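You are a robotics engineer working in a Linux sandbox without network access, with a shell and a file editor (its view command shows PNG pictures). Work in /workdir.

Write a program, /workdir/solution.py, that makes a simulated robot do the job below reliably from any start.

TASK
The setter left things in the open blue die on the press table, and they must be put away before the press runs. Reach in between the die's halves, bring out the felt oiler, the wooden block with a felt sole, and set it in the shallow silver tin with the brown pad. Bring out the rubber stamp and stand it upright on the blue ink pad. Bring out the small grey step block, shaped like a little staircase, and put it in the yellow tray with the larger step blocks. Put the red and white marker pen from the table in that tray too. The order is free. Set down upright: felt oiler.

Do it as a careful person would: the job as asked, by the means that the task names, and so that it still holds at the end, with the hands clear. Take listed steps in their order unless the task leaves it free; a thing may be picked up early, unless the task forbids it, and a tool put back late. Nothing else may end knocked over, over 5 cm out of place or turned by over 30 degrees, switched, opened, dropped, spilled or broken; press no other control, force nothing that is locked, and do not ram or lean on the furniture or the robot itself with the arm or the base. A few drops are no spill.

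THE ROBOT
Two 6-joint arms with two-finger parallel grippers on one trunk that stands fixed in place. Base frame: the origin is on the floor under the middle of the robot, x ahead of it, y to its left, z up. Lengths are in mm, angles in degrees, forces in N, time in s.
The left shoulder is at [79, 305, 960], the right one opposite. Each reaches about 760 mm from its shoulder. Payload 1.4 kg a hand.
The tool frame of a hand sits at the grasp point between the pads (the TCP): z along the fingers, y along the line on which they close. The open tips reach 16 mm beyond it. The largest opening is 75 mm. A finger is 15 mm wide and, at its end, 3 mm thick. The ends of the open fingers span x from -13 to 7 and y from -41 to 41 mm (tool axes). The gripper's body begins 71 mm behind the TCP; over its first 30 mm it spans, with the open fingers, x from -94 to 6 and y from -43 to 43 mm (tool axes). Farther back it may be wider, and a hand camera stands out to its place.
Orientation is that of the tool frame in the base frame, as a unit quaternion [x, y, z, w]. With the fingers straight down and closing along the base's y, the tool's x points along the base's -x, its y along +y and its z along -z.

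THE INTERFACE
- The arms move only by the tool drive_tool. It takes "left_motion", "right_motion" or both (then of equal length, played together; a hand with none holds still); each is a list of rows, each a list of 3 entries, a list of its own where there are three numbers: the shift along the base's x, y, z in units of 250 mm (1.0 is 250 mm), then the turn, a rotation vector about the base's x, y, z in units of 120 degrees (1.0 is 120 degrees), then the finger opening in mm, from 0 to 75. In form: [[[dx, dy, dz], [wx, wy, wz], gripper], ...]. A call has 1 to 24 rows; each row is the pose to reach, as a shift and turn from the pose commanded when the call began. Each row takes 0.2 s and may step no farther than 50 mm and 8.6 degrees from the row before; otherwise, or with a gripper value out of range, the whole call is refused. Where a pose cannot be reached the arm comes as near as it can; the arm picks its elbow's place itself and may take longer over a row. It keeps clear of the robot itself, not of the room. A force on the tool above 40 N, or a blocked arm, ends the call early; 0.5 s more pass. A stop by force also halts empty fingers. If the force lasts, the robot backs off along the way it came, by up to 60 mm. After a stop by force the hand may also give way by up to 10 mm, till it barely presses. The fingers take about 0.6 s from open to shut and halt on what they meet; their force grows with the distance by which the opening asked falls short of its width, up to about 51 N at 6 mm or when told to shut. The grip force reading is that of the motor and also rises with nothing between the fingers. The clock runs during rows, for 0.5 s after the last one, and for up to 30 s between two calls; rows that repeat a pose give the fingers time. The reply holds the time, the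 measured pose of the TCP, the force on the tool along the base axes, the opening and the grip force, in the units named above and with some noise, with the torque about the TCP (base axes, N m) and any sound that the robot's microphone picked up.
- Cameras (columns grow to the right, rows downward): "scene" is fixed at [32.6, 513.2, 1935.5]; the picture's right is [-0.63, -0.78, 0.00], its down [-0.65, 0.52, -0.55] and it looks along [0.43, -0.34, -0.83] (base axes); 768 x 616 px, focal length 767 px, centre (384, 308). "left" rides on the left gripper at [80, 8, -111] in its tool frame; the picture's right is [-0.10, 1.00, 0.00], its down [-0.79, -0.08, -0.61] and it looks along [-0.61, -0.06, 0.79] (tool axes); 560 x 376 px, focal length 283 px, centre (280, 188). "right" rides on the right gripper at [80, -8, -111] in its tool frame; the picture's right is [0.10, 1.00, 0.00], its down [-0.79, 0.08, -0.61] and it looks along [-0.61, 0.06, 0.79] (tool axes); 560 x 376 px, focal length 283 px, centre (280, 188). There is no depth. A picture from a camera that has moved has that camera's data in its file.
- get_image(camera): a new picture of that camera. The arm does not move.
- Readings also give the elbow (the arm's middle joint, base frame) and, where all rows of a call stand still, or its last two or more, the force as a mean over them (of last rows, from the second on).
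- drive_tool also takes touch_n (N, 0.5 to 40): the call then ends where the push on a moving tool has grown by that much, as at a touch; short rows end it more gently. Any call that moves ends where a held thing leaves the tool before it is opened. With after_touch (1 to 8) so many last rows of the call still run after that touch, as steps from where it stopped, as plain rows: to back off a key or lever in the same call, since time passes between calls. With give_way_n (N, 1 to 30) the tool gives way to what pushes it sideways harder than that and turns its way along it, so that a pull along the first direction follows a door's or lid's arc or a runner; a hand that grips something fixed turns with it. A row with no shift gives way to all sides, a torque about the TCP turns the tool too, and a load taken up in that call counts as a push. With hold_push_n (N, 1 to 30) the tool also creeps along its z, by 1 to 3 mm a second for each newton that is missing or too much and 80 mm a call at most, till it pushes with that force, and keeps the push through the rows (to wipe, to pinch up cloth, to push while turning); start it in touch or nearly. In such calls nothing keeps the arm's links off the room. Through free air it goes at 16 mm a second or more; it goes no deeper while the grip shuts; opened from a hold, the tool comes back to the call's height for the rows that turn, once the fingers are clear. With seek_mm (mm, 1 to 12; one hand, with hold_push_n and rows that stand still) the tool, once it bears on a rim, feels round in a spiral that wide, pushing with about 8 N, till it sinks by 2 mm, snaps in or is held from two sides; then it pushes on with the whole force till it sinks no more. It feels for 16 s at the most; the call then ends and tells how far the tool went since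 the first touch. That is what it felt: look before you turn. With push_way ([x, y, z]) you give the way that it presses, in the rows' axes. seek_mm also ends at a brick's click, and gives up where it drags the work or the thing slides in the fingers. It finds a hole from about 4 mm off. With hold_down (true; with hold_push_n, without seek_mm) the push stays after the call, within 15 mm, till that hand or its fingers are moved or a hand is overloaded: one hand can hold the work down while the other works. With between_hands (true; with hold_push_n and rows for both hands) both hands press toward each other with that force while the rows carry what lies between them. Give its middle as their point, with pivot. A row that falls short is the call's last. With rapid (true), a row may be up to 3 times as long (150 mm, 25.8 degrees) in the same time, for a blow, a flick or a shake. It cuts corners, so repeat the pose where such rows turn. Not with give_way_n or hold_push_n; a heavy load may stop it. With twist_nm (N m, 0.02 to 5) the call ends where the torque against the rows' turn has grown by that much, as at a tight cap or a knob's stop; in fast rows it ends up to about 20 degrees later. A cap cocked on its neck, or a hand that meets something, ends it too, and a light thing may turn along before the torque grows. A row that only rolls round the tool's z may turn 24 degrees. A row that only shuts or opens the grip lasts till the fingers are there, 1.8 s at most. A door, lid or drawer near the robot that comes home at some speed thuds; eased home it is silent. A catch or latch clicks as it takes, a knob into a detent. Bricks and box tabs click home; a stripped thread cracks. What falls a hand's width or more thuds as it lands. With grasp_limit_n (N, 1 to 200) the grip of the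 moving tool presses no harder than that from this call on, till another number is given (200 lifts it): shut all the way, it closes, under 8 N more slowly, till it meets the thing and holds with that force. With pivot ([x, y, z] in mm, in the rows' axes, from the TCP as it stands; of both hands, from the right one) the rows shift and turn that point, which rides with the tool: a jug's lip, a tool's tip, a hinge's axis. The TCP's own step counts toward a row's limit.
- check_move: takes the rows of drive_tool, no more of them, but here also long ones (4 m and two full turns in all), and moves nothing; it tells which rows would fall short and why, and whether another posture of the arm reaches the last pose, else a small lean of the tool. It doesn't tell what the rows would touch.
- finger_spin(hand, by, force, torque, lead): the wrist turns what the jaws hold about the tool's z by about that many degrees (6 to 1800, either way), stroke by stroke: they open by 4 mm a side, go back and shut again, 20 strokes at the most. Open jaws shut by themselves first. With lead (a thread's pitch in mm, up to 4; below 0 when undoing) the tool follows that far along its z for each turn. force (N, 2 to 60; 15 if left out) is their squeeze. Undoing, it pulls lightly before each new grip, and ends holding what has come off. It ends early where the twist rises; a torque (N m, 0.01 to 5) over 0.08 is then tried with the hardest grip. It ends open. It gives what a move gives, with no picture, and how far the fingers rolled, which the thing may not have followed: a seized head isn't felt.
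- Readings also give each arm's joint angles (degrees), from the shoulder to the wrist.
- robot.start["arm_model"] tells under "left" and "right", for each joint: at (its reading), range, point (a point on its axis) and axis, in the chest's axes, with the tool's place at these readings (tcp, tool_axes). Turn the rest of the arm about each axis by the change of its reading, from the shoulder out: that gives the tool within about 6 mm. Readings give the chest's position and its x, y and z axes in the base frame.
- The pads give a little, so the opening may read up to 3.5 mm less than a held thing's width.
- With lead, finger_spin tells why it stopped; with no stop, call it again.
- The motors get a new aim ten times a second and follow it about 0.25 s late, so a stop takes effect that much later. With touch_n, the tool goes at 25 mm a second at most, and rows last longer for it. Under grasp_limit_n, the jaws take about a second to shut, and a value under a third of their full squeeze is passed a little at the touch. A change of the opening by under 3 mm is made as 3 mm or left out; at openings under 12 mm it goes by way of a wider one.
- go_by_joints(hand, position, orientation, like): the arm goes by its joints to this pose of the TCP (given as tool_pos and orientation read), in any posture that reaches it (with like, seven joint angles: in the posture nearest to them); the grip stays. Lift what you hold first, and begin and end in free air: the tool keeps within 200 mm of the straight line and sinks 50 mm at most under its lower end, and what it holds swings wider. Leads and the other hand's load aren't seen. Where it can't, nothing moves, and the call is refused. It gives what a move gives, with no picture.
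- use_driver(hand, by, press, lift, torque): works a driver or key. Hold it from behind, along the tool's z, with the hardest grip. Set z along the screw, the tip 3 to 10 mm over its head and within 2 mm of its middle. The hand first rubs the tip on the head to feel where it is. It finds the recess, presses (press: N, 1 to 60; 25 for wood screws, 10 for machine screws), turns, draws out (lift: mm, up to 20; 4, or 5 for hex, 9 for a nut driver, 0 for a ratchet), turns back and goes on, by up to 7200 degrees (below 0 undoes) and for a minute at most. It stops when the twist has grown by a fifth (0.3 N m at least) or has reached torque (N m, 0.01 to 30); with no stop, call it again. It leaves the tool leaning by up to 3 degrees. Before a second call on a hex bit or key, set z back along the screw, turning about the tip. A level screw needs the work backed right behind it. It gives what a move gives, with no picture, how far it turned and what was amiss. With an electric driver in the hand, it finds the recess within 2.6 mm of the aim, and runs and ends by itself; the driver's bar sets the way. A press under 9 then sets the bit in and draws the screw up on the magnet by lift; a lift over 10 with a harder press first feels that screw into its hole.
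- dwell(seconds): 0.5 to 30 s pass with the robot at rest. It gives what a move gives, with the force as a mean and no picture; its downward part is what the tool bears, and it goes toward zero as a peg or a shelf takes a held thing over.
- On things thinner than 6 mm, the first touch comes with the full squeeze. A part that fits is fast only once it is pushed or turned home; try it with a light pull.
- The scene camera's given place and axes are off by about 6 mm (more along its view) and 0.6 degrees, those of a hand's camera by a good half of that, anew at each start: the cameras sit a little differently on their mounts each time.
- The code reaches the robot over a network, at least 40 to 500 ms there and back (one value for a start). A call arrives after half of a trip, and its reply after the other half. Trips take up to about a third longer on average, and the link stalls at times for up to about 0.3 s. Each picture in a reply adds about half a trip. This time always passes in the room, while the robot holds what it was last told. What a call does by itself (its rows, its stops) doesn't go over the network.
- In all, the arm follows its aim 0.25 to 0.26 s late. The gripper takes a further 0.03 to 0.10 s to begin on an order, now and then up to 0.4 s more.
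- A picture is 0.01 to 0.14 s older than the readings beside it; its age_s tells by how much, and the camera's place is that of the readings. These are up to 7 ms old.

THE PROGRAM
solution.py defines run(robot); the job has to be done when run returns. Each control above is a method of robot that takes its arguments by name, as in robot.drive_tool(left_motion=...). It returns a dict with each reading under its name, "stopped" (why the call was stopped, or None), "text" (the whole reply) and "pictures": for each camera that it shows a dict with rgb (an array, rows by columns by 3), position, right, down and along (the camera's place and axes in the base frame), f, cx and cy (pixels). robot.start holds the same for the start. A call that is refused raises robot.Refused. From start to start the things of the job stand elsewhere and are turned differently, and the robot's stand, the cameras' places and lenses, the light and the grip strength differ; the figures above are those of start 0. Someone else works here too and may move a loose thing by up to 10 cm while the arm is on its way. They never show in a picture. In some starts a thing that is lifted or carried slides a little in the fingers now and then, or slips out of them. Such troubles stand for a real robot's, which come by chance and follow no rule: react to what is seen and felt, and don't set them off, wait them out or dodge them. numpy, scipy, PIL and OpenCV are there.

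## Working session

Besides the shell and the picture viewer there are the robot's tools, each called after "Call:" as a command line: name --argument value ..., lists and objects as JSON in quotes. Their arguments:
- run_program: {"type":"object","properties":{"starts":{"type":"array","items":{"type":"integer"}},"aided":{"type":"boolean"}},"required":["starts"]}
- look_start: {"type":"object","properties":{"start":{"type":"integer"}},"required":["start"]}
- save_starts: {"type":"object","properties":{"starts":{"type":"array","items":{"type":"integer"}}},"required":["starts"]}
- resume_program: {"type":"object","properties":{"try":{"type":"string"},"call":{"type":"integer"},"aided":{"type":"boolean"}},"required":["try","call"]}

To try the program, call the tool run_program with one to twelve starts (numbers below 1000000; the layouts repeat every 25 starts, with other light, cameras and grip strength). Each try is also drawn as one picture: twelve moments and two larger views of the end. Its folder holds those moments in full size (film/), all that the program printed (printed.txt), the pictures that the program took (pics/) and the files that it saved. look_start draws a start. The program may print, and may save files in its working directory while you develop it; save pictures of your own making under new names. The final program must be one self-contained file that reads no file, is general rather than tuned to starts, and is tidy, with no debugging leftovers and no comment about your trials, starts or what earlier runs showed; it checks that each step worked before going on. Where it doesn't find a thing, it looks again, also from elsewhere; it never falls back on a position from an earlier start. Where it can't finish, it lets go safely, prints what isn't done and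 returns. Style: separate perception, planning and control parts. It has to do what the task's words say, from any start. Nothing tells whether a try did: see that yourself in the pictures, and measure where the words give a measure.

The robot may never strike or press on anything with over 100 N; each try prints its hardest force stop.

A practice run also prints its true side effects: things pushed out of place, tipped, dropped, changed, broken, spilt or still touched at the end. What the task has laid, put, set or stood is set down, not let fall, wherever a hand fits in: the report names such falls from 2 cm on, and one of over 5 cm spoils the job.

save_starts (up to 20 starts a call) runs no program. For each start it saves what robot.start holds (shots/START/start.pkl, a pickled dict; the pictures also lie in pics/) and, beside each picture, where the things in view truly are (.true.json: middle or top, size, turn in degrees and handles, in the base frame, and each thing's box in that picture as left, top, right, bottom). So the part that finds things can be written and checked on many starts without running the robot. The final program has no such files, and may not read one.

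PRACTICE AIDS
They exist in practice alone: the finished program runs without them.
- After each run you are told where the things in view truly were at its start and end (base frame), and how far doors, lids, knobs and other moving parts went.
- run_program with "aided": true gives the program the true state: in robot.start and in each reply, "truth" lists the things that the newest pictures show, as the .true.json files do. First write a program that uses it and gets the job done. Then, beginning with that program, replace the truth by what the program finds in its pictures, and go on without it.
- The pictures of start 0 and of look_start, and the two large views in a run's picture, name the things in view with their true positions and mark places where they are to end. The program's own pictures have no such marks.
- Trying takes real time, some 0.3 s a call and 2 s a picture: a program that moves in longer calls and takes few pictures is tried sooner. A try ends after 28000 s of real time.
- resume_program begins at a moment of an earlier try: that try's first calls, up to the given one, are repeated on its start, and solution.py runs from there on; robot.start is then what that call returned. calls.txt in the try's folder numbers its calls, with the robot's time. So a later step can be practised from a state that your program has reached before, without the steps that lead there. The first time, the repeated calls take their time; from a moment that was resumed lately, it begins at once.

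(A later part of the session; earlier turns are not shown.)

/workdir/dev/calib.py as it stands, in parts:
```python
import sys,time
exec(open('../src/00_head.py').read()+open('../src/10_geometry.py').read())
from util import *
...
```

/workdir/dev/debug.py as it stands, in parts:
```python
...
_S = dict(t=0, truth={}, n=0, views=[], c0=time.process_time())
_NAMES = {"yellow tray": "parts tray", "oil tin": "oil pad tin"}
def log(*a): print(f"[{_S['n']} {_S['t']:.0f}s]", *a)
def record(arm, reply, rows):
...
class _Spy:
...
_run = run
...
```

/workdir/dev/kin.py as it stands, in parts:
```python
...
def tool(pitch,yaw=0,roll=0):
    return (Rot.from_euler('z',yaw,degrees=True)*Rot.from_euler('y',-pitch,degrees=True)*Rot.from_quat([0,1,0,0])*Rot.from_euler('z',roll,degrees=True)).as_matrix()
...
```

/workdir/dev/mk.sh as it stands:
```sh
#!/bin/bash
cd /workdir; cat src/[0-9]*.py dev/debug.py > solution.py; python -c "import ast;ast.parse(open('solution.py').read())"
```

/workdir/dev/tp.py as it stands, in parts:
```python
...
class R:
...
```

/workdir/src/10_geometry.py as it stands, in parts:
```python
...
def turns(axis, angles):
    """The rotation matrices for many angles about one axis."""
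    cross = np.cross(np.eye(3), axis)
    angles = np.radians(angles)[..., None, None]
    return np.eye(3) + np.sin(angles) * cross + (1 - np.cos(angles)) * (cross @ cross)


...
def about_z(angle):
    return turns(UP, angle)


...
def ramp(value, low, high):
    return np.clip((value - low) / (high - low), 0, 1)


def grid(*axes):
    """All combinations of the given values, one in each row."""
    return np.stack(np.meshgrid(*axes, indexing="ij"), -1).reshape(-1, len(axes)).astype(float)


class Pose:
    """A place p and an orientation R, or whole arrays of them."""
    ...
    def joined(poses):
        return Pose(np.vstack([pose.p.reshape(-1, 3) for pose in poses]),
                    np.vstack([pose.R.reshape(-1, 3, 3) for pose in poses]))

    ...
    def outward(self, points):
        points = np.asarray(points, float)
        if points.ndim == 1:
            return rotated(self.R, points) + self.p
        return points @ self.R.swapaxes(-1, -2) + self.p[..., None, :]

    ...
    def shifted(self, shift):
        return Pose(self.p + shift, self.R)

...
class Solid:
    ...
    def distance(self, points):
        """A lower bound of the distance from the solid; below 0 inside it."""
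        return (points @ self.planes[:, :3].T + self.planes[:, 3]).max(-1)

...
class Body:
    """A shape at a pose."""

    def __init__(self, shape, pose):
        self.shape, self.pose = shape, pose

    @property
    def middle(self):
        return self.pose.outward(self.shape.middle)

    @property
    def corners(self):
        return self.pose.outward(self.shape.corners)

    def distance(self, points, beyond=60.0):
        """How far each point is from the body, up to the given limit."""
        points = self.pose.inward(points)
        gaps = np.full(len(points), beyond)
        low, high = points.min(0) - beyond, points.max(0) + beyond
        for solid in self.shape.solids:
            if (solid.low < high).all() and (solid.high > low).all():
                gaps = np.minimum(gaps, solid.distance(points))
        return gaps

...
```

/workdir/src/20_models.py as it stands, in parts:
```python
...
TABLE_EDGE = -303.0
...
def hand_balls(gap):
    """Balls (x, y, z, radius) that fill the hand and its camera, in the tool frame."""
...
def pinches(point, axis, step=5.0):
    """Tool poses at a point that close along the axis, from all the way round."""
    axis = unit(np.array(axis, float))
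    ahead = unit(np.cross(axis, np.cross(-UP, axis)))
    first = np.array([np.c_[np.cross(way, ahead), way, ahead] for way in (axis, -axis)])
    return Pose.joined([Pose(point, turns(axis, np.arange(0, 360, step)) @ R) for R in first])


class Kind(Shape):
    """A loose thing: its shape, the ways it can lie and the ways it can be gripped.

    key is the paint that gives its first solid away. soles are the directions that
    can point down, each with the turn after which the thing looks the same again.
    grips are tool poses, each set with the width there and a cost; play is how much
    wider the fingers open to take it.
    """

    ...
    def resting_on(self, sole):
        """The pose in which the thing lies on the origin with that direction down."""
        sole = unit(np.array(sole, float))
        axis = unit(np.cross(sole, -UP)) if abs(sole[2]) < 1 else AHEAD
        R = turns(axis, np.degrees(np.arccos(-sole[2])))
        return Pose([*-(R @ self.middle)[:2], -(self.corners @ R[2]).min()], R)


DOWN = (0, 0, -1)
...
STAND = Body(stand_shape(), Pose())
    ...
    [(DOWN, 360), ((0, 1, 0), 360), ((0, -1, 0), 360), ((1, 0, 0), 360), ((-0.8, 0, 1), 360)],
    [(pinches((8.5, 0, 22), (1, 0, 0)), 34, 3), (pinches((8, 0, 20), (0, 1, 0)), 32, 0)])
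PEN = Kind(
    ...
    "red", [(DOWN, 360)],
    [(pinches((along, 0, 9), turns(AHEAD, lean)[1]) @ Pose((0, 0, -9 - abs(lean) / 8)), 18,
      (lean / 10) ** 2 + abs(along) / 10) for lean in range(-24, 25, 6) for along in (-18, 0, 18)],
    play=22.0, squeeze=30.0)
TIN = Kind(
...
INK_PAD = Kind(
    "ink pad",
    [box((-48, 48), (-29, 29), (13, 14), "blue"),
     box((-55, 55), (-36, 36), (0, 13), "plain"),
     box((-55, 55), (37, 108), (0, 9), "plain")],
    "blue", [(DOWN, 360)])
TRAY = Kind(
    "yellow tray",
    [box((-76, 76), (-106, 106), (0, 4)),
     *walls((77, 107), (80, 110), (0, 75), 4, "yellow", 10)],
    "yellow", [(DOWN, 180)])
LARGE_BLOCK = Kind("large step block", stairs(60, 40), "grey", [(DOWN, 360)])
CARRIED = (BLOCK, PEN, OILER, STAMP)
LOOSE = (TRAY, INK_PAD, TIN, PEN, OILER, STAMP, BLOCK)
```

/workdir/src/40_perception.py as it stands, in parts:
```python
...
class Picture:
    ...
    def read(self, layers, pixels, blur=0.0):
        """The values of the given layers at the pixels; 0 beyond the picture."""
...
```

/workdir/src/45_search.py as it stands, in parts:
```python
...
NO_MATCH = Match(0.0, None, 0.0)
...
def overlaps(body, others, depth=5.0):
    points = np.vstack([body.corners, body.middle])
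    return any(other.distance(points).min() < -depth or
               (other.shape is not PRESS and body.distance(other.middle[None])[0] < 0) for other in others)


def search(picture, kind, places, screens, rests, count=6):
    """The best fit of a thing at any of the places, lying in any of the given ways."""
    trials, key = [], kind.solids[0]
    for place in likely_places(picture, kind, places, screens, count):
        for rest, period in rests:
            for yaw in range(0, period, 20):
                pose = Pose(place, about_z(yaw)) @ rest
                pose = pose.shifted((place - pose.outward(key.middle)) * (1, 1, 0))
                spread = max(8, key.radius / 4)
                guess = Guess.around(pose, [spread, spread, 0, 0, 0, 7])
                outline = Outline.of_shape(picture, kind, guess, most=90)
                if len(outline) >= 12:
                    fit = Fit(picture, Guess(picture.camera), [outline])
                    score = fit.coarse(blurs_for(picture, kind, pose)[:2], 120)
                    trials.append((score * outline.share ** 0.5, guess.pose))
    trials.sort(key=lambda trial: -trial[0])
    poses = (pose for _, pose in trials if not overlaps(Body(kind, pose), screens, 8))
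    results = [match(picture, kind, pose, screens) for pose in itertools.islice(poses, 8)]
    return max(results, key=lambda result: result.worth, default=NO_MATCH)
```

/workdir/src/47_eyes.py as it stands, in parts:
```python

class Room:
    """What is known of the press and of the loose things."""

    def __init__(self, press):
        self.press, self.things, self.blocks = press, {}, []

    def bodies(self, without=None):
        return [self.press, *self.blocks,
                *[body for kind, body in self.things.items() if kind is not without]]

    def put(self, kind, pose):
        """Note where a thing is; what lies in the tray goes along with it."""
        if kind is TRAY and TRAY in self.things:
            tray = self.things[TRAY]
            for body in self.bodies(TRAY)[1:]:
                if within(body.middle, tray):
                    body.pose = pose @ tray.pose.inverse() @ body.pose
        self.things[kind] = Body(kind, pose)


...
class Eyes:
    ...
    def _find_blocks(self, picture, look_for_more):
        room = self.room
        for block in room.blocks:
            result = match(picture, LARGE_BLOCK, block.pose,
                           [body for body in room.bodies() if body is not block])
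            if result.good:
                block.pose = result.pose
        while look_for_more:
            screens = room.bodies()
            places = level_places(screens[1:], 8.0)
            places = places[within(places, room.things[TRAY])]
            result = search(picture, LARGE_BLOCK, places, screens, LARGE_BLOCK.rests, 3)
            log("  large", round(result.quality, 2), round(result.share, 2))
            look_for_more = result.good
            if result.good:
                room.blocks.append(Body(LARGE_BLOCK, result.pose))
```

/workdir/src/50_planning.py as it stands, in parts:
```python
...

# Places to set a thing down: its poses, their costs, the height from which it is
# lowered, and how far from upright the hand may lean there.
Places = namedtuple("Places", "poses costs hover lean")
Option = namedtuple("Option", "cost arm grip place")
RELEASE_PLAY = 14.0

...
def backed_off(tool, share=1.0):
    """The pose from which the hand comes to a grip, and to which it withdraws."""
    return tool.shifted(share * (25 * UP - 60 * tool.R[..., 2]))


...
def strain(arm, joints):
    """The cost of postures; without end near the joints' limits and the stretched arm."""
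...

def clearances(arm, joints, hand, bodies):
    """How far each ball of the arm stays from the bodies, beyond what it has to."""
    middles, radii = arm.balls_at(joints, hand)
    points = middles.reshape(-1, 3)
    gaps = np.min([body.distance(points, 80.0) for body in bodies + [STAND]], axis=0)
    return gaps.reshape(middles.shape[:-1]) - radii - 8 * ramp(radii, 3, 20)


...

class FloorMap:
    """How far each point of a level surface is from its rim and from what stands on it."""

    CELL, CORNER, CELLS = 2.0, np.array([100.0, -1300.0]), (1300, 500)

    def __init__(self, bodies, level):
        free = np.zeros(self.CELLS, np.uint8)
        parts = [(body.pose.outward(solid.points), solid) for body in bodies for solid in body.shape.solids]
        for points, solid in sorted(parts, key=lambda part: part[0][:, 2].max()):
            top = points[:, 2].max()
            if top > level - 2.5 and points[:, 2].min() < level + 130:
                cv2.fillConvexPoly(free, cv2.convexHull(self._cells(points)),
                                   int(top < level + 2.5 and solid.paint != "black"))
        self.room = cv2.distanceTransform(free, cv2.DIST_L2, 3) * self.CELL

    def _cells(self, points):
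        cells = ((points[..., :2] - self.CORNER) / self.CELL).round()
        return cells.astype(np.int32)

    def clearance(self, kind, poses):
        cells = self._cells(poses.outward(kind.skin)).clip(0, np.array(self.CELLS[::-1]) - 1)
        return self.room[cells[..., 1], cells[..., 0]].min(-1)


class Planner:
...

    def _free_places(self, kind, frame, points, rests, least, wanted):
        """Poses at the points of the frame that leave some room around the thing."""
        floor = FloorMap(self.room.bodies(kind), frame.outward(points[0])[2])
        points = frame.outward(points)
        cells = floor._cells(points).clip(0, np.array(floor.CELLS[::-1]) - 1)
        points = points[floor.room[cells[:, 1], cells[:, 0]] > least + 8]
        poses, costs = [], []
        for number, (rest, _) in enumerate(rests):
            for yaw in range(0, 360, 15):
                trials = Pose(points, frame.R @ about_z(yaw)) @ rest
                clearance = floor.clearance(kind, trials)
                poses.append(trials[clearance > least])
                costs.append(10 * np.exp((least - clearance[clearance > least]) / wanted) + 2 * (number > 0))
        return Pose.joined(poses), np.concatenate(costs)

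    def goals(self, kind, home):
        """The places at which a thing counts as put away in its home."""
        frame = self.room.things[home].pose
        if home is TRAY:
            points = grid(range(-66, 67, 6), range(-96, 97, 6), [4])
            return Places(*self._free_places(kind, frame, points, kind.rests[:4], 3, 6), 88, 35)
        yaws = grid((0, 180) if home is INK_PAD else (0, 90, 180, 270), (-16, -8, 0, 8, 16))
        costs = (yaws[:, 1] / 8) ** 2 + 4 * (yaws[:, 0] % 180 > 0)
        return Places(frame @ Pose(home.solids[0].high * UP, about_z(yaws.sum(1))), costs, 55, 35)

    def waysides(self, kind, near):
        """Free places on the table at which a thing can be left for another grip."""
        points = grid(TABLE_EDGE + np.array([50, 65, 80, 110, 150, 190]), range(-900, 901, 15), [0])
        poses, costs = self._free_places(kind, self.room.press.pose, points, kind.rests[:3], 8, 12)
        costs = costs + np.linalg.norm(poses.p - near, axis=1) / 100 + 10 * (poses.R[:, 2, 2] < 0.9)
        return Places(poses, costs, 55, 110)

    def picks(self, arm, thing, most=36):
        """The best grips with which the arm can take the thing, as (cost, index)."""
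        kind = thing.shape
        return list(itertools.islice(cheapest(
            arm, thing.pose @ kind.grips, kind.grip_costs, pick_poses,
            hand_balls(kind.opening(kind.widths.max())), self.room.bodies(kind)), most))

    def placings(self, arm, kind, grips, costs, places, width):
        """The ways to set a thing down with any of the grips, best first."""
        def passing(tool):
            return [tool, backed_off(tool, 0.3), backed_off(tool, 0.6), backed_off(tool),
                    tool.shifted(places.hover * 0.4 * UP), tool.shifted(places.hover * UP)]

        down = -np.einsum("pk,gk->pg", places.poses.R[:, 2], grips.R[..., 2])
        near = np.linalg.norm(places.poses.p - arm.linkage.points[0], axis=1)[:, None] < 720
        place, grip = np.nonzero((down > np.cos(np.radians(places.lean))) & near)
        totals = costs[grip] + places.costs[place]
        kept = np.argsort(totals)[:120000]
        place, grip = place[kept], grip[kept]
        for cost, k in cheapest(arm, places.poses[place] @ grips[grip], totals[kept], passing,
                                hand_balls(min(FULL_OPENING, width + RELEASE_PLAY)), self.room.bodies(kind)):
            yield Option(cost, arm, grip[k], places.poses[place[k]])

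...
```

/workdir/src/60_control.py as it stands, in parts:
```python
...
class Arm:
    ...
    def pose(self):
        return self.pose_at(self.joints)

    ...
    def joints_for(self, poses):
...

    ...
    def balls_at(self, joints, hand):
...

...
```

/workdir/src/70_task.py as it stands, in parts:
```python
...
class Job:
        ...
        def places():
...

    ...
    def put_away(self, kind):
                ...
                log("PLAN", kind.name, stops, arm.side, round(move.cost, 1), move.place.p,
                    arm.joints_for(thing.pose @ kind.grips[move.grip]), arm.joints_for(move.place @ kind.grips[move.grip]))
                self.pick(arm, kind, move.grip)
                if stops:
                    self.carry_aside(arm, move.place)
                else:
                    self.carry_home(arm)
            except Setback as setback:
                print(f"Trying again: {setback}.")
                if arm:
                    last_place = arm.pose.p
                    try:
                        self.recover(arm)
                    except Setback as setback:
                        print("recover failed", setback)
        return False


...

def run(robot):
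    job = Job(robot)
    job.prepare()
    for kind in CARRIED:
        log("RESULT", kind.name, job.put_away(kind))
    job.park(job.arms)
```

```bash
cd /workdir; python - <<'E'
import re
def sub(f,a,b,n=1):
    s=open(f).read(); assert a in s,(f,a); open(f,'w').write(s.replace(a,b) if n==0 else s.replace(a,b,n))
f='src/20_models.py'
sub(f,'''class Kind(Shape):''','''def low_pinches(along, lean, radius, opening):
    """Grips across a rod that lies along x, with the lower fingertip just on the table."""
    poses = pinches((along, 0, radius), turns(AHEAD, lean)[1])
    poses = poses[poses.R[:, 2, 2] < -0.75]
    tips = hand_balls(opening)[:8]
    sunk = (tips[:, 3] - poses.outward(tips[:, :3])[..., 2]).max(1) + 1
    return poses.shifted((sunk / poses.R[:, 2, 2])[:, None] * poses.R[..., 2])


class Kind(Shape):''')
sub(f,'''    [(pinches((along, 0, 9), turns(AHEAD, lean)[1]) @ Pose((0, 0, -9 - abs(lean) / 8)), 18,
      (lean / 10) ** 2 + abs(along) / 10) for lean in range(-24, 25, 6) for along in (-18, 0, 18)],
    play=22.0, squeeze=30.0)''','''    [(low_pinches(along, lean, 9, 38), 18, (lean / 10) ** 2 + abs(along) / 10)
     for lean in range(-30, 31, 5) for along in (-30, -15, 0, 15, 30)],
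    play=20.0, squeeze=30.0)''')
sub(f,'''    [(pinches((8.5, 0, 22), (1, 0, 0)), 34, 3), (pinches((8, 0, 20), (0, 1, 0)), 32, 0)])''',
'''    [(pinches((8.5, across, 22), (1, 0, 0), 3), 34, 3 + abs(across) / 3) for across in (-7, 0, 7)]
    + [(pinches((8, 0, 20), (0, 1, 0)), 32, 0)])''')
f='src/50_planning.py'
sub(f,'''# Places to set a thing down: its poses, their costs, the height from which it is
# lowered, and how far from upright the hand may lean there.
Places = namedtuple("Places", "poses costs hover lean")''','''# Places to set a thing down: its poses, their costs, the height from which it is
# lowered, the height down to which the hand has to be free, and how far it may lean.
Places = namedtuple("Places", "poses costs hover free lean")''')
sub(f,'RELEASE_PLAY = 14.0','RELEASE_PLAY = 12.0')
s=open(f).read()
a=s.index('def clearances('); b=s.index('class FloorMap')
s=s[:a]+'''def leeway(middles, radii, bodies):
    """How far each ball stays from the bodies, beyond what it has to."""
    points = middles.reshape(-1, 3)
    gaps = np.min([body.distance(points, 80.0) for body in bodies + [STAND]], axis=0)
    return gaps.reshape(middles.shape[:-1]) - radii - 8 * ramp(radii, 3, 20)


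def clearances(arm, joints, hand, bodies):
    return leeway(*arm.balls_at(joints, hand), bodies)


def crowding(slack):
    """The cost of the balls' leeway; without end where one has none."""
    return np.where(slack.min(-1) > -0.5, 1.5 * np.exp(-slack.clip(0) / 7).sum(-1), np.inf)


def cheapest(arm, tools, costs, passing, hand, bodies):
    """The tool poses that the arm can take and pass, best first, as (cost, index)."""
    costs = costs + strain(arm, arm.joints_for(tools))
    order, few = np.argsort(costs)[:min(np.isfinite(costs).sum(), 30000)], hand[::-5]
    bounds = np.full(len(costs), np.inf)
    for first in range(0, len(order), 3000):
        batch = order[first:first + 3000]
        middles = passing(tools[batch])[0].outward(few[:, :3])
        bounds[batch] = costs[batch] + 2.5 * crowding(leeway(middles, few[:, 3], bodies))
    order, ready = np.argsort(bounds)[:min(np.isfinite(bounds).sum(), 3000)], []
    for first in range(0, len(order), 100):
        batch = order[first:first + 100]
        while ready and ready[0][0] < bounds[batch[0]] + 4 + first / 100:
            yield heapq.heappop(ready)
        joints = np.stack([arm.joints_for(poses) for poses in passing(tools[batch])], 1)
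        strains = strain(arm, joints)
        fine = np.isfinite(strains).all(1)
        if fine.any():
            totals = (costs[batch[fine]] + strains[fine].max(1) - strains[fine, 0]
                      + crowding(clearances(arm, joints[fine], hand, bodies).min(1)))
            for total, index in zip(totals, batch[fine]):
                if np.isfinite(total):
                    heapq.heappush(ready, (total, index))
    yield from sorted(ready)


'''+s[b:]
a=s.index('    def _free_places('); b=s.index('    def picks(')
s=s[:a]+'''    def _free_places(self, kind, frame, points, rests, least, wanted):
        """Poses at the points of the frame that leave some room around the thing."""
        floor = FloorMap(self.room.bodies(kind), frame.outward(points[0])[2])
        points = frame.outward(points)
        points = points[floor.room_at(points) > least + 8]
        poses, costs = [], []
        for (rest, cost), yaw in itertools.product(rests, range(0, 360, 15)):
            trials = Pose(points, frame.R @ about_z(yaw)) @ rest
            clearance = floor.room_at(trials.outward(kind.skin)).min(-1)
            poses.append(trials[clearance > least])
            costs.append(cost + 10 * np.exp((least - clearance[clearance > least]) / wanted))
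        return Pose.joined(poses), np.concatenate(costs)

    def goals(self, kind, home):
        """The places at which a thing counts as put away in its home."""
        frame = self.room.things[home].pose
        if home is TRAY:
            rests = [kind.resting_on(sole) for sole in turns(AHEAD, np.arange(-120, 121, 10)) @ DOWN]
            heights = np.array([rest.outward(kind.middle)[2] for rest in rests])
            points = grid(range(-66, 67, 6), range(-96, 97, 4), [4])
            return Places(*self._free_places(kind, frame, points, list(zip(rests, heights - heights.min())),
                                             2, 6), hover=88, free=10, lean=40)
        yaws = grid((0, 180) if home is INK_PAD else (0, 90, 180, 270), (-16, -8, 0, 8, 16))
        costs = (yaws[:, 1] / 8) ** 2 + 4 * (yaws[:, 0] % 180 > 0)
        return Places(frame @ Pose(home.solids[0].high * UP, about_z(yaws.sum(1))), costs,
                      hover=55, free=0, lean=40)

    def waysides(self, kind, near):
        """Free places on the table at which a thing can be left for another grip."""
        points = grid(TABLE_EDGE + np.array([50, 65, 80, 110, 150, 190]), range(-900, 901, 15), [0])
        rests = [(rest, 12 * (rest.R[2, 2] < 0.9)) for rest, _ in kind.rests[:3]]
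        poses, costs = self._free_places(kind, self.room.press.pose, points, rests, 8, 12)
        return Places(poses, costs + np.linalg.norm(poses.p - near, axis=1) / 100,
                      hover=55, free=0, lean=110)

'''+s[b:]
s=s.replace('''    def clearance(self, kind, poses):
        cells = self._cells(poses.outward(kind.skin)).clip(0, np.array(self.CELLS[::-1]) - 1)
        return self.room[cells[..., 1], cells[..., 0]].min(-1)''','''    def room_at(self, points):
        cells = self._cells(points).clip(0, np.array(self.CELLS[::-1]) - 1)
        return self.room[cells[..., 1], cells[..., 0]]''')
s=s.replace('''            return [tool, backed_off(tool, 0.3), backed_off(tool, 0.6), backed_off(tool),
                    tool.shifted(places.hover * 0.4 * UP), tool.shifted(places.hover * UP)]''',
'''            low = tool.shifted(places.free * UP)
            return [low, backed_off(low, 0.3), backed_off(low, 0.6), backed_off(low),
                    low.shifted(places.hover * 0.4 * UP), tool.shifted(places.hover * UP)]''')
s=s.replace('''        totals = costs[grip] + places.costs[place]
''','''        totals = costs[grip] + places.costs[place] + 8 * (1 - down[grip * 0 + place, grip])
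'''.replace('grip * 0 + ',''))
open(f,'w').write(s)
E
cd dev; export OMP_NUM_THREADS=1 OPENBLAS_NUM_THREADS=1; (timeout 550 python tp.py "[0,2,8]" > o1.txt 2>&1 &  timeout 550 python tp.py "[1,3,4]" > o2.txt 2>&1; wait); cat o1.txt o2.txt
```

```text
start 0 [650. 280. 900.] 4
   block 0 left 36 lean 90 20 to [431.  72. 919.] [ 56.  -9. 105.  -0.] [72. 55. 96. 17.] 2s
   pen 0 left 31 lean 28 28 to [524.  50. 907.] [ 66.  54. 110.  89.] [ 71.  45.  83. -60.] 4s
   oiler 1 left 32 lean 85 85 to [397. 700. 900.] [49.  3. 81. -1.] [120. -54.  42.  -6.] 2s
   oiler 0 left 7 lean 35 35 to [440. 450. 910.] [ 66.  46.  69. -34.] [106.  31.  76. -21.] 0s
   stamp 1 left 25 lean 90 90 to [412. 715. 900.] [51. -2. 92. -0.] [123. -62.  62.  -0.] 4s
   stamp 0 left 4 lean 35 35 to [387. 274. 914.] [59. 46. 87. -4.] [113.  46. 115.  43.] 0s
start 2 [600. 130. 900.] 4
   block 0 right 38 lean 93 13 to [375. -94. 920.] [ 42.  -8. 124.  -2.] [85. 59. 96. 29.] 2s
   pen 0 right 36 lean 36 22 to [ 470. -100.  907.] [ 45.  53. 112.  94.] [ 83.  53.  76. -64.] 5s
   oiler 1 left 28 lean 80 80 to [347. 550. 900.] [65.  5. 98.  1.] [156. -55.  49.  -9.] 5s
   oiler 0 left 6 lean 25 25 to [381. 268. 910.] [ 93.  58. 113.  66.] [116.  41.  96.  13.] 0s
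   stamp 1 left 20 lean 85 85 to [362. 565. 900.] [ 52.   6. 110.   2.] [157. -61.  71.  -2.] 4s
   stamp 0 left 2 lean 25 25 to [382. 136. 914.] [ 90.  52. 104.  34.] [100.  50.  82. -18.] 0s
start 8 [ 650. -220.  900.] 2
   block 1 right 59 lean 81 81 to [397.  65. 900.] [48.  9. 86. -1.] [130. -51. 134.   9.] 38s
   block 0 right 19 lean 35 35 to [ 441. -447.  904.] [ 65.  58.  59. -60.] [110.  29.  73. -25.] 6s
   pen 0 right 20 lean 33 30 to [ 500. -469.  906.] [ 68.  55.  62. -83.] [ 82.  47. 111.  51.] 6s
   oiler 1 right 39 lean 90 90 to [397. 200. 900.] [ 42.  -2. 109.  -0.] [ 94. -53. 144.  -0.] 1s
   oiler 0 left 7 lean 30 30 to [433. -42. 910.] [114.  37. 107.  32.] [ 68.  48. 100.  18.] 0s
   stamp 1 right 26 lean 90 90 to [ 412. -715.  900.] [47. -0. 99. -0.] [123. -62.  62.  -0.] 3s
   stamp 0 right 3 lean 35 35 to [ 397. -230.  914.] [59. 46. 87. -4.] [110.  45. 114.  40.] 0s
start 1 [650. 280. 900.] 4
   block 0 left 36 lean 90 20 to [431.  72. 919.] [ 56.  -9. 105.  -0.] [72. 55. 96. 17.] 2s
   pen 0 left 30 lean 32 32 to [518.  50. 905.] [ 69.  45.  74. -68.] [ 76.  41.  78. -61.] 4s
   oiler 1 left 32 lean 85 85 to [397. 700. 900.] [48.  3. 81. -1.] [120. -54.  42.  -6.] 1s
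   oiler 0 left 7 lean 35 35 to [440. 450. 910.] [ 66.  46.  69. -34.] [106.  31.  76. -21.] 0s
   stamp 1 left 28 lean 90 90 to [412. 715. 900.] [51. -2. 92. -0.] [123. -62.  62.  -0.] 3s
   stamp 0 left 7 lean 35 35 to [412. 253. 914.] [ 56.  49.  78. -18.] [ 98.  59. 123.  66.] 0s
start 3 [600. 130. 900.] 4
   block 0 right 38 lean 93 13 to [ 368. -102.  920.] [ 43.  -8. 124.  -2.] [88. 57. 94. 19.] 2s
   pen 1 left 46 lean 25 25 to [487.  55. 901.] [ 80.  55. 110.  89.] [77. 46. 93. 44.] 14s
   pen 0 right 30 lean 36 36 to [460. -90. 905.] [ 49.  53. 115.  22.] [ 86.  51.  57. -80.] 4s
   oiler 1 left 27 lean 80 80 to [347. 550. 900.] [65.  5. 98.  1.] [156. -55.  49.  -9.] 3s
   oiler 0 left 6 lean 25 25 to [415. 329. 910.] [ 93.  58. 113.  66.] [108.  41.  89.  -3.] 0s
   stamp 1 left 21 lean 85 85 to [362. 565. 900.] [ 52.   6. 110.   2.] [157. -61.  71.  -2.] 5s
   stamp 0 left 3 lean 25 25 to [356. 109. 914.] [ 88.  55.  73. -42.] [ 99.  55. 106.  39.] 0s
start 4 [ 650. -220.  900.] 4
   block 0 right 33 lean 87 17 to [ 428. -444.  919.] [60. -6. 86. -0.] [83. 54. 91.  2.] 3s
   pen 0 right 30 lean 25 25 to [ 510. -481.  905.] [ 67.  59. 109.  88.] [ 76.  53. 106.  77.] 4s
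   oiler 1 right 39 lean 90 90 to [397. 200. 900.] [ 42.  -2. 109.  -0.] [ 94. -53. 144.  -0.] 1s
   oiler 0 left 7 lean 35 35 to [443. -21. 910.] [108.  48.  58. -63.] [ 72.  47. 113.  37.] 0s
   stamp 1 right 26 lean 90 90 to [ 412. -715.  900.] [47. -0. 99. -0.] [123. -62.  62.  -0.] 4s
   stamp 0 right 3 lean 35 35 to [ 404. -220.  914.] [59. 46. 87. -4.] [111.  40. 108.  28.] 0s
```

```bash
cd /workdir; sed -i 's/^CARRIED = (BLOCK, PEN, OILER, STAMP)/CARRIED = (PEN, BLOCK, OILER, STAMP)/' src/20_models.py; bash dev/mk.sh; wc -l solution.py
```

```text
1827 solution.py
```

Call:
run_program --starts '[0]' --aided true

```text
start 0: the simulator could not run this start; take another
```

```bash
cd /workdir; ls runs; ls -la runs/009* 2>/dev/null | head; free -m
```

```text
002_start1
004_start0
005_start0
006_start0
007_start25
008_start25
009_start0
total 164
drwxr-xr-x 4 agent agent  4096 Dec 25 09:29 .
drwxr-xr-x 9 agent agent  4096 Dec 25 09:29 ..
drwxr-xr-x 2 agent agent  4096 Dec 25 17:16 .link
drwxr-xr-x 2 agent agent  4096 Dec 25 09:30 pics
-rw-r--r-- 1 agent agent 60586 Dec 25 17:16 printed.txt
-rw-r--r-- 1 agent agent 85645 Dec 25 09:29 solution.py
               total        used        free      shared  buff/cache   available
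Mem:            3984         304        3742          13         123        3680
Swap:              0           0           0
```

Call:
run_program --starts '[2]' --aided true

```text
start 2: the program ran to its end; ended at 44 s after 14 calls; force stops 0; side effects: none; picture: runs/010_start2/film.png
truly, at the start (base frame, mm): felt oiler middle [687.0, 230.0, 1133.0], turned -90.0 degrees; oil tin top [381.0, 268.0, 904.0], turned -173.0 degrees; rubber stamp middle [690.0, 130.0, 1149.0], turned -90.0 degrees; ink pad top [382.0, 136.0, 914.0], turned -180.0 degrees; small step block middle [690.0, 20.0, 1127.0], turned -90.0 degrees; parts tray middle [400.0, -100.0, 937.0], turned -90.0 degrees; marker pen middle [536.0, 87.0, 909.0], turned 128.0 degrees; oil pad tin middle [381.0, 268.0, 908.0], turned -173.0 degrees; ink pad middle [382.0, 100.0, 908.0], turned -180.0 degrees; large step block middle [350.0, -138.0, 924.0], turned -91.0 degrees; clamp nut middle [612.0, 472.0, 946.0], turned -90.0 degrees; front die strap middle [612.0, 490.0, 928.0], turned -90.0 degrees; large step block middle [430.0, -138.0, 924.0], turned -83.0 degrees; large step block middle [350.0, -63.0, 924.0], turned -95.0 degrees; large step block middle [430.0, -63.0, 924.0], turned -81.0 degrees; front heel block middle [612.0, 555.0, 909.0], turned -90.0 degrees
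truly, at the end (base frame, mm): felt oiler middle [687.0, 230.0, 1133.0], turned -90.0 degrees; oil tin top [381.0, 268.0, 904.0], turned -173.0 degrees; rubber stamp middle [690.0, 130.0, 1149.0], turned -90.0 degrees; ink pad top [382.0, 136.0, 914.0], turned -180.0 degrees; small step block middle [690.0, 20.0, 1127.0], turned -90.0 degrees; parts tray middle [400.0, -100.0, 937.0], turned -90.0 degrees; marker pen middle [536.0, 87.0, 909.0], turned 128.0 degrees; ink pad middle [382.0, 100.0, 908.0], turned -180.0 degrees; oil pad tin middle [381.0, 268.0, 908.0], turned -173.0 degrees; large step block middle [430.0, -63.0, 924.0], turned -81.0 degrees; large step block middle [350.0, -63.0, 924.0], turned -95.0 degrees; large step block middle [430.0, -138.0, 924.0], turned -83.0 degrees; large step block middle [350.0, -138.0, 924.0], turned -91.0 degrees; die lifter pad middle [830.0, 130.0, 1104.0], slid to -0.0 (shut 0.0, open 52.0); clamp nut middle [612.0, 472.0, 946.0], turned -90.0 degrees; front die strap middle [612.0, 490.0, 928.0], turned -90.0 degrees
truly, parts that move: die lifter pad slides from 0 (shut) to 52 (open) mm: -0 at the start, -0 to -0 on the way, -0 at the end
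^^^^^
  File "solution.py", line 1584, in look_at
    self.go(arm, pose)
    ~~~~~~~^^^^^^^^^^^
  File "solution.py", line 1557, in go
    self.travel(arm, arm.joints_for(pose))
    ~~~~~~~~~~~^^^^^^^^^^^^^^^^^^^^^^^^^^^
  File "solution.py", line 1546, in travel
    arm.follow(path, 0.8 if arm.held else 1.0)
    ~~~~~~~~~~^^^^^^^^^^^^^^^^^^^^^^^^^^^^^^^^
  File "solution.py", line 1470, in follow
    if not self._drive(*poses[0].offset(poses[1:]), **options):
           ~~~~~~~~~~~^^^^^^^^^^^^^^^^^^^^^^^^^^^^^^^^^^^^^^^^
  File "solution.py", line 1443, in _drive
    reply = self.robot.drive_tool(**{f"{self.side}_motion": rows}, **options)
  File "solution.py", line 1819, in call
    if "centre" in t: _S["truth"][t["name"]] = (np.array(t["centre"]), t["yaw"], t["tilt"])
                                                                       ~^^^^^^^
KeyError: 'yaw'
Traceback (most recent call last):
  File "solution.py", line 1824, in run
    try: _run(_Spy(robot))
         ~~~~^^^^^^^^^^^^^
  File "solution.py", line 1790, in run
    log("RESULT", kind.name, job.put_away(kind))
                             ~~~~~~~~~~~~^^^^^^
  File "solution.py", line 1745, in put_away
    self.locate(kind, last_place)
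    ~~~~~~~~~~~^^^^^^^^^^^^^^^^^^
  File "solution.py", line 1594, in locate
    if where_known() or where_known(6):
       ~~~~~~~~~~~^^
  File "solution.py", line 1590, in where_known
    return kind in self.room.things and self.look_at(self.room.things[kind].middle, kind, skip)
                                        ~~~~~~~~~~~~^^^^^^^^^^^^^^^^^^^^^^^^^^^^^^^^^^^^^^^^^^^
  File "solution.py", line 1584, in look_at
    self.go(arm, pose)
    ~~~~~~~^^^^^^^^^^^
  File "solution.py", line 1557, in go
    self.travel(arm, arm.joints_for(pose))
    ~~~~~~~~~~~^^^^^^^^^^^^^^^^^^^^^^^^^^^
  File "solution.py", line 1546, in travel
    arm.follow(path, 0.8 if arm.held else 1.0)
    ~~~~~~~~~~^^^^^^^^^^^^^^^^^^^^^^^^^^^^^^^^
  File "solution.py", line 1470, in follow
    if not self._drive(*poses[0].offset(poses[1:]), **options):
           ~~~~~~~~~~~^^^^^^^^^^^^^^^^^^^^^^^^^^^^^^^^^^^^^^^^
  File "solution.py", line 1443, in _drive
    reply = self.robot.drive_tool(**{f"{self.side}_motion": rows}, **options)
  File "solution.py", line 1819, in call
    if "centre" in t: _S["truth"][t["name"]] = (np.array(t["centre"]), t["yaw"], t["tilt"])
                                                                       ~^^^^^^^
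KeyError: 'yaw'

[14 40s] cpu 18.450956249
```

```bash
cd /workdir; head -c 3500 runs/009_start0/printed.txt; echo ......; tail -c 1200 runs/009_start0/printed.txt; wc -l runs/009_start0/printed.txt; ls -la runs/009_start0/pics runs/009_start0/.link; ps aux --sort=-%cpu | head -5
```

```text
[3 2s] mount left [-2.5 -1.   0.7  0.  -0.1  0. ] 0.79
[6 10s] mount left [-2.6 -2.1  0.1  0.1 -0.1  0.1] 0.8
[9 14s] mount right [ 4.4  2.4  1.6 -0.   0.2  0. ] 0.8
[12 21s] mount right [ 3.7  2.4  1.5 -0.   0.2  0. ] 0.82
[14 21s]   miss yellow tray 0.0 0.0
[14 21s]   see yellow tray 0.87 1.0
[14 21s]   large 0.85 1.0
[14 21s]   large 0.85 0.89
[14 21s]   large 0.85 0.78
[14 21s]   large 0.82 0.76
[14 21s]   large 0.82 0.64
[14 21s]   large 0.82 0.64
[14 21s]   large 0.82 0.64
[14 21s]   large 0.82 0.64
[14 21s]   large 0.82 0.64
[14 21s]   large 0.82 0.64
[14 21s]   large 0.82 0.64
[14 21s]   large 0.82 0.64
[14 21s]   large 0.82 0.64
[14 21s]   large 0.82 0.64
[14 21s]   large 0.82 0.64
[14 21s]   large 0.82 0.64
[14 21s]   large 0.82 0.64
[14 21s]   large 0.82 0.64
[14 21s]   large 0.82 0.64
[14 21s]   large 0.82 0.64
[14 21s]   large 0.82 0.64
[14 21s]   large 0.82 0.64
[14 21s]   large 0.82 0.64
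[14 21s]   large 0.82 0.64
[14 21s]   large 0.82 0.64
[14 21s]   large 0.82 0.64
[14 21s]   large 0.82 0.64
[14 21s]   large 0.82 0.64
[14 21s]   large 0.82 0.64
[14 21s]   large 0.82 0.64
[14 21s]   large 0.82 0.64
[14 21s]   large 0.82 0.64
[14 21s]   large 0.82 0.64
[14 21s]   large 0.82 0.64
[14 21s]   large 0.82 0.64
[14 21s]   large 0.82 0.64
[14 21s]   large 0.82 0.64
[14 21s]   large 0.82 0.64
[14 21s]   large 0.82 0.64
[14 21s]   large 0.82 0.64
[14 21s]   large 0.82 0.64
[14 21s]   large 0.82 0.64
[14 21s]   large 0.82 0.64
[14 21s]   large 0.82 0.64
[14 21s]   large 0.82 0.64
[14 21s]   large 0.82 0.64
[14 21s]   large 0.82 0.64
[14 21s]   large 0.82 0.64
[14 21s]   large 0.82 0.64
[14 21s]   large 0.82 0.64
[14 21s]   large 0.82 0.64
[14 21s]   large 0.82 0.64
[14 21s]   large 0.82 0.64
[14 21s]   large 0.82 0.64
[14 21s]   large 0.82 0.64
[14 21s]   large 0.82 0.64
[14 21s]   large 0.82 0.64
[14 21s]   large 0.82 0.64
[14 21s]   large 0.82 0.64
[14 21s]   large 0.82 0.64
[14 21s]   large 0.82 0.64
[14 21s]   large 0.82 0.64
[14 21s]   large 0.82 0.64
[14 21s]   large 0.82 0.64
[14 21s]   large 0.82 0.64
[14 21s]   large 0.82 0.64
[14 21s]   large 0.82 0.64
[14 21s]   large 0.82 0.64
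[14 21s]   large 0.82 0.64
[14 21s]   large 0.82 0.64
[14 21s]   large 0.82 0.64
[14 21s]   large 0.82 0.64
[14 21s]   large 0.82 0.64
[14 21s]   large 0.82 0.64
[14 21s]   large 0.82 0.64
[14 21s]   large 0.82 0.64
[14 21s]   large 0.82 0.64
[14 21s]   large 0.82 0.64
[14 21s]   large 0.82 0.64
[14 21s]   large 0.82 0.64
[14 21s]   large 0.82 0.64
[14 21s]   large 0.82 0.64
[14 21s]   large 0.82 0.64
[14 21s]   large 0.82 0.64
[14 21s]   large 0.82 0.64
[14 21s]   large 0.82 0.64
[14 21s]   large 0.82 0.64
[14 21s]   large 0.82 0.64
[14 21s]   large 0.82 0.64
[14 21s]   large 0.82 0.64
[14 21s]   large 0.82 0.64
[14 21s]   large 0.82 0.64
[14 21s]   large 0.82 0.64
[14 21s]   large 0.82 0.64
[14 21s]   large 0.82 0.64
[14 21s]   large 0.82 0.64
[14 21s]   large 0.82 0.64
[14 21s]   large 0.82 0.64
[14 21s]   large 0.82 0.64
[14 21s]   large 0.82 0.64
[14 21s]   large 0.82 0.64
[14 21s]   large 0.82 0.64
[14 21s]   large 0.82 0.64
[14 21s]   large 0.82 0.64
[14 21s]   large 0.82 0.64
[14 21s]   large 0.82 0.64
[14 21s]   large 0.82 0.64
[14 21s]   large 0.82 0.64
[14 21s]   large 0.82 0.64
[14 21s]   large 0.82 0.64
[14 21s]   large 0.82 0.64
[14 21s]   large 0.82 0.64
[14 21s]   large 0.82 0.64
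[14 21s]   large 0.82 0.64
[14 21s]   large 0.82 0.64
[14 21s]   large 0.82 0.64
[14 21s]   large 0.82 0.64
[14 21s]   large 0.82 0.64
[14 21s]   large 0.......
e 0.82 0.64
[14 21s]   large 0.82 0.64
[14 21s]   large 0.82 0.64
[14 21s]   large 0.82 0.64
[14 21s]   large 0.82 0.64
[14 21s]   large 0.82 0.64
[14 21s]   large 0.82 0.64
[14 21s]   large 0.82 0.64
[14 21s]   large 0.82 0.64
[14 21s]   large 0.82 0.64
[14 21s]   large 0.82 0.64
[14 21s]   large 0.82 0.64
[14 21s]   large 0.82 0.64
[14 21s]   large 0.82 0.64
[14 21s]   large 0.82 0.64
[14 21s]   large 0.82 0.64
[14 21s]   large 0.82 0.64
[14 21s]   large 0.82 0.64
[14 21s]   large 0.82 0.64
[14 21s]   large 0.82 0.64
[14 21s]   large 0.82 0.64
[14 21s]   large 0.82 0.64
[14 21s]   large 0.82 0.64
[14 21s]   large 0.82 0.64
[14 21s]   large 0.82 0.64
[14 21s]   large 0.82 0.64
[14 21s]   large 0.82 0.64
[14 21s]   large 0.82 0.64
[14 21s]   large 0.82 0.64
[14 21s]   large 0.82 0.64
[14 21s]   large 0.82 0.64
[14 21s]   large 0.82 0.64
[14 21s]   large 0.82 0.64
[14 21s]   large 0.82 0.64
[14 21s]   large 0.82 0.64
[14 21s]   large 0.82 0.64
[14 21s]   large 0.82 0.64
[14 21s]   large 0.82 0.64
[14 21s]   large 0.82 0.64
[14 21s]   large 0.82 0.64
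[14 21s]   large 0.82 0.64
[14 21s]   large 0.82 0.64
[14 21s]   large 0.82 0.64
[14 21s]   large 0.82 0.64
[14 21s]   large 0.82 0.64
2239 runs/009_start0/printed.txt
runs/009_start0/.link:
total 136
drwxr-xr-x 2 agent agent 4096 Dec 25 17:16 .
drwxr-xr-x 4 agent agent 4096 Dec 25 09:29 ..
-rw-r--r-- 1 agent agent 5050 Jan  1  1970 answer0
-rw-r--r-- 1 agent agent 3871 Jan  1  1970 answer1
-rw-r--r-- 1 agent agent 2975 Jan  1  1970 answer10
-rw-r--r-- 1 agent agent 2837 Jan  1  1970 answer11
-rw-r--r-- 1 agent agent 1224 Jan  1  1970 answer12
-rw-r--r-- 1 agent agent 1311 Jan  1  1970 answer13
-rw-r--r-- 1 agent agent 1311 Jan  1  1970 answer14
-rw-r--r-- 1 agent agent 3735 Jan  1  1970 answer2
-rw-r--r-- 1 agent agent 2116 Jan  1  1970 answer3
-rw-r--r-- 1 agent agent 3718 Jan  1  1970 answer4
-rw-r--r-- 1 agent agent 3586 Jan  1  1970 answer5
-rw-r--r-- 1 agent agent 1977 Jan  1  1970 answer6
-rw-r--r-- 1 agent agent 3551 Jan  1  1970 answer7
-rw-r--r-- 1 agent agent 3417 Jan  1  1970 answer8
-rw-r--r-- 1 agent agent 1804 Jan  1  1970 answer9
-rw-r--r-- 1 agent agent 1440 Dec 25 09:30 call1
-rw-r--r-- 1 agent agent 3254 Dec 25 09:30 call10
-rw-r--r-- 1 agent agent   58 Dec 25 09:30 call11
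-rw-r--r-- 1 agent agent   65 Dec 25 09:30 call12
-rw-r--r-- 1 agent agent   65 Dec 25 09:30 call13
-rw-r--r-- 1 agent agent   65 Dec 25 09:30 call14
-rw-r--r-- 1 agent agent   58 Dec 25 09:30 call2
-rw-r--r-- 1 agent agent   64 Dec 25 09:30 call3
-rw-r--r-- 1 agent agent 3174 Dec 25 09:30 call4
-rw-r--r-- 1 agent agent   58 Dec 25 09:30 call5
-rw-r--r-- 1 agent agent   64 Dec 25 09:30 call6
-rw-r--r-- 1 agent agent 1433 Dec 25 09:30 call7
-rw-r--r-- 1 agent agent   58 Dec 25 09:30 call8
-rw-r--r-- 1 agent agent   65 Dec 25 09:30 call9
-rw-r--r-- 1 agent agent    4 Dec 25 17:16 end
-rw-r--r-- 1 agent agent    5 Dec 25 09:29 pid
-rw-r--r-- 1 agent agent    0 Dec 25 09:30 up

runs/009_start0/pics:
total 3924
drwxr-xr-x 2 agent agent   4096 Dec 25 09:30 .
drwxr-xr-x 4 agent agent   4096 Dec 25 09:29 ..
-rw-r--r-- 1 agent agent    195 Jan  1  1970 000_left.json
-rw-r--r-- 1 agent agent 284784 Jan  1  1970 000_left.png
-rw-r--r-- 1 agent agent    194 Jan  1  1970 000_right.json
-rw-r--r-- 1 agent agent 261107 Jan  1  1970 000_right.png
-rw-r--r-- 1 agent agent    195 Jan  1  1970 000_scene.json
-rw-r--r-- 1 agent agent 765415 Jan  1  1970 000_scene.png
-rw-r--r-- 1 agent agent    196 Jan  1  1970 003_left.json
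-rw-r--r-- 1 agent agent 294647 Jan  1  1970 003_left.png
-rw-r--r-- 1 agent agent    195 Jan  1  1970 007_left.json
-rw-r--r-- 1 agent agent 294343 Jan  1  1970 007_left.png
-rw-r--r-- 1 agent agent    196 Jan  1  1970 011_right.json
-rw-r--r-- 1 agent agent 264061 Jan  1  1970 011_right.png
-rw-r--r-- 1 agent agent    196 Jan  1  1970 015_right.json
-rw-r--r-- 1 agent agent 267673 Jan  1  1970 015_right.png
-rw-r--r-- 1 agent agent    195 Jan  1  1970 016_scene.json
-rw-r--r-- 1 agent agent 765219 Jan  1  1970 016_scene.png
-rw-r--r-- 1 agent agent    193 Jan  1  1970 017_scene.json
-rw-r--r-- 1 agent agent 764069 Jan  1  1970 017_scene.png
USER       PID %CPU %MEM    VSZ   RSS TTY      STAT START   TIME COMMAND
root      2488  0.7  0.0      0     0 ?        I    09:27   3:23 [kdamond.0]
root         1  0.3  0.3  68224 13716 ?        S<Ll 07:58   1:58 /process_api --firecracker-init --addr 0.0.0.0:2024 --max-ws-buffer-size 32768 --block-local-connections --log-vsock-port 5002 --control-vsock-port 5001 --listen-vsock-port 2024 --tcp-readiness-only --auth-required
root        52  0.3  0.0      0     0 ?        S    07:58   1:55 [kswapd0]
```

```bash
cd /workdir; grep -n "while " src/*.py; python - <<'E'
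def sub(f,a,b):
    s=open(f).read(); assert a in s,(f,a); open(f,'w').write(s.replace(a,b,1))
f='src/47_eyes.py'
sub(f,'''        while look_for_more:
''','''        for _ in range(MOST_BLOCKS - len(room.blocks) if look_for_more else 0):
''')
sub(f,'''            look_for_more = result.good
            if result.good:
                room.blocks.append(Body(LARGE_BLOCK, result.pose))''','''            if not result.good:
                break
            room.blocks.append(Body(LARGE_BLOCK, result.pose))''')
sub(f,'''
class Room:''','''
MOST_BLOCKS = 6


class Room:''')
f='src/45_search.py'
sub(f,'''    return max(results, key=lambda result: result.worth, default=NO_MATCH)''','''    results = [result for result in results if not overlaps(Body(kind, result.pose), screens, 8)]
    return max(results, key=lambda result: result.worth, default=NO_MATCH)''')
sub(f,'''    points = np.vstack([body.corners, body.middle])
    return any(other.distance(points).min() < -depth or
               (other.shape is not PRESS and body.distance(other.middle[None])[0] < 0) for other in others)''',
'''    """Whether a body reaches into any of the others."""
    points = np.vstack([body.corners, body.cores])
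    return any(other.distance(points).min() < -depth or
               (other.shape is not PRESS and body.distance(other.cores).min() < -1) for other in others)''')
f='src/10_geometry.py'
sub(f,'''    def distance(self, points, beyond=60.0):''','''    @property
    def cores(self):
        return self.pose.outward([solid.middle for solid in self.shape.solids])

    def distance(self, points, beyond=60.0):''')
f='dev/debug.py'
sub(f,'''if "centre" in t: _S["truth"][t["name"]] = (np.array(t["centre"]), t["yaw"], t["tilt"])''','''if "centre" in t: _S["truth"][t["name"]] = (np.array(t["centre"]), t.get("yaw"), t.get("tilt"))''')
sub(f,'''def run(robot):
    try: _run(_Spy(robot))
    except Exception: traceback.print_exc(); print(traceback.format_exc())
    log("cpu", time.process_time() - _S["c0"])''','''class _Late(BaseException): pass
def _alarm(*a): raise _Late()
def run(robot):
    import os, signal, threading
    w = threading.Timer(_LIMIT + 60, os._exit, [3]); w.daemon = True; w.start()
    try: signal.signal(signal.SIGALRM, _alarm); signal.alarm(_LIMIT)
    except Exception as e: print("no alarm", e)
    t0 = time.time()
    try: _run(_Spy(robot))
    except (Exception, _Late): print(traceback.format_exc()[-1500:])
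    signal.alarm(0); w.cancel()
    log("cpu", time.process_time() - _S["c0"], "real", time.time() - t0)''')
s=open(f).read()
s=s.replace('''def log(*a): print(f"[{_S['n']} {_S['t']:.0f}s]", *a)''','''_LIMIT = 720
_LOG = open("log.txt", "w")
def log(*a):
    print(f"[{_S['n']} {_S['t']:.0f}s]", *a, file=_LOG, flush=True)
    if str(a[0]).startswith(("RESULT", "cpu")): print(*a)''')
open(f,'w').write(s)
sub('src/70_task.py','''                print(f"Trying again: {setback}.")''','''                print(f"Trying again: {setback}.")
                log("SETBACK", setback)''')
E
cat runs/010_start2/printed.txt | head -50; ls runs/010_start2; bash dev/mk.sh
```

```text
src/45_search.py:70:    while len(chosen) < count and len(scores) and scores.max() > 0.08:
src/47_eyes.py:179:        while look_for_more:
src/50_planning.py:66:        while ready and ready[0][0] < bounds[batch[0]] + 4 + first / 100:
[2 0s] mount left [-3.7 -2.9 -4.   0.1 -0.1  0. ] 0.78
[5 7s] mount left [-2.6 -3.9 -2.2  0.1 -0.1 -0. ] 0.76
[7 7s] mount right [ 0.9  2.9  5.1 -0.   0.   0. ] 0.71
[10 17s] mount right [ 0.7  2.2  4.7 -0.   0.   0.1] 0.74
[12 17s]   miss yellow tray 0.0 0.0
[12 17s]   see yellow tray 0.84 1.0
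[12 17s]   large 0.84 1.0
[12 17s]   large 0.83 0.91
[12 17s]   large 0.77 1.0
[12 17s]   large 0.76 1.0
[12 17s]   large 0.58 0.8
[12 17s]   miss ink pad 0.0 0.0
[12 17s]   see ink pad 0.9 1.0
[12 17s]   miss oil tin 0.0 0.0
[12 17s]   see oil tin 0.92 1.0
[12 17s]   miss marker pen 0.0 0.0
[12 17s]   see marker pen 0.95 1.0
[12 17s]   miss felt oiler 0.0 0.0
[12 17s]   see felt oiler 0.89 0.8
[12 17s]   miss rubber stamp 0.0 0.0
[12 17s]   see rubber stamp 0.79 0.81
Traceback (most recent call last):
  File "solution.py", line 1824, in run
    try: _run(_Spy(robot))
         ~~~~^^^^^^^^^^^^^
  File "solution.py", line 1790, in run
    log("RESULT", kind.name, job.put_away(kind))
                             ~~~~~~~~~~~~^^^^^^
  File "solution.py", line 1745, in put_away
    self.locate(kind, last_place)
    ~~~~~~~~~~~^^^^^^^^^^^^^^^^^^
  File "solution.py", line 1594, in locate
    if where_known() or where_known(6):
       ~~~~~~~~~~~^^
  File "solution.py", line 1590, in where_known
    return kind in self.room.things and self.look_at(self.room.things[kind].middle, kind, skip)
                                        ~~~~~~~~~~~~^^^^^^^^^^^^^^^^^^^^^^^^^^^^^^^^^^^^^^^^^^^
  File "solution.py", line 1584, in look_at
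    self.go(arm, pose)
    ~~~~~~~^^^^^^^^^^^
  File "solution.py", line 1557, in go
    self.travel(arm, arm.joints_for(pose))
    ~~~~~~~~~~~^^^^^^^^^^^^^^^^^^^^^^^^^^^
  File "solution.py", line 1546, in travel
    arm.follow(path, 0.8 if arm.held else 1.0)
    ~~~~~~~~~~^^^^^^^^^^^^^^^^^^^^^^^^^^^^^^^^
  File "solution.py", line 1470, in follow
    if not self._drive(*poses[0].offset(poses[1:]), **options):
           ~~~~~~~~~~~^^^^^^^^^^^^^^^^^^^^^^^^^^^^^^^^^^^^^^^^
  File "solution.py", line 1443, in _drive
calls.txt
film
film.png
pics
printed.txt
solution.py
views.pkl
```

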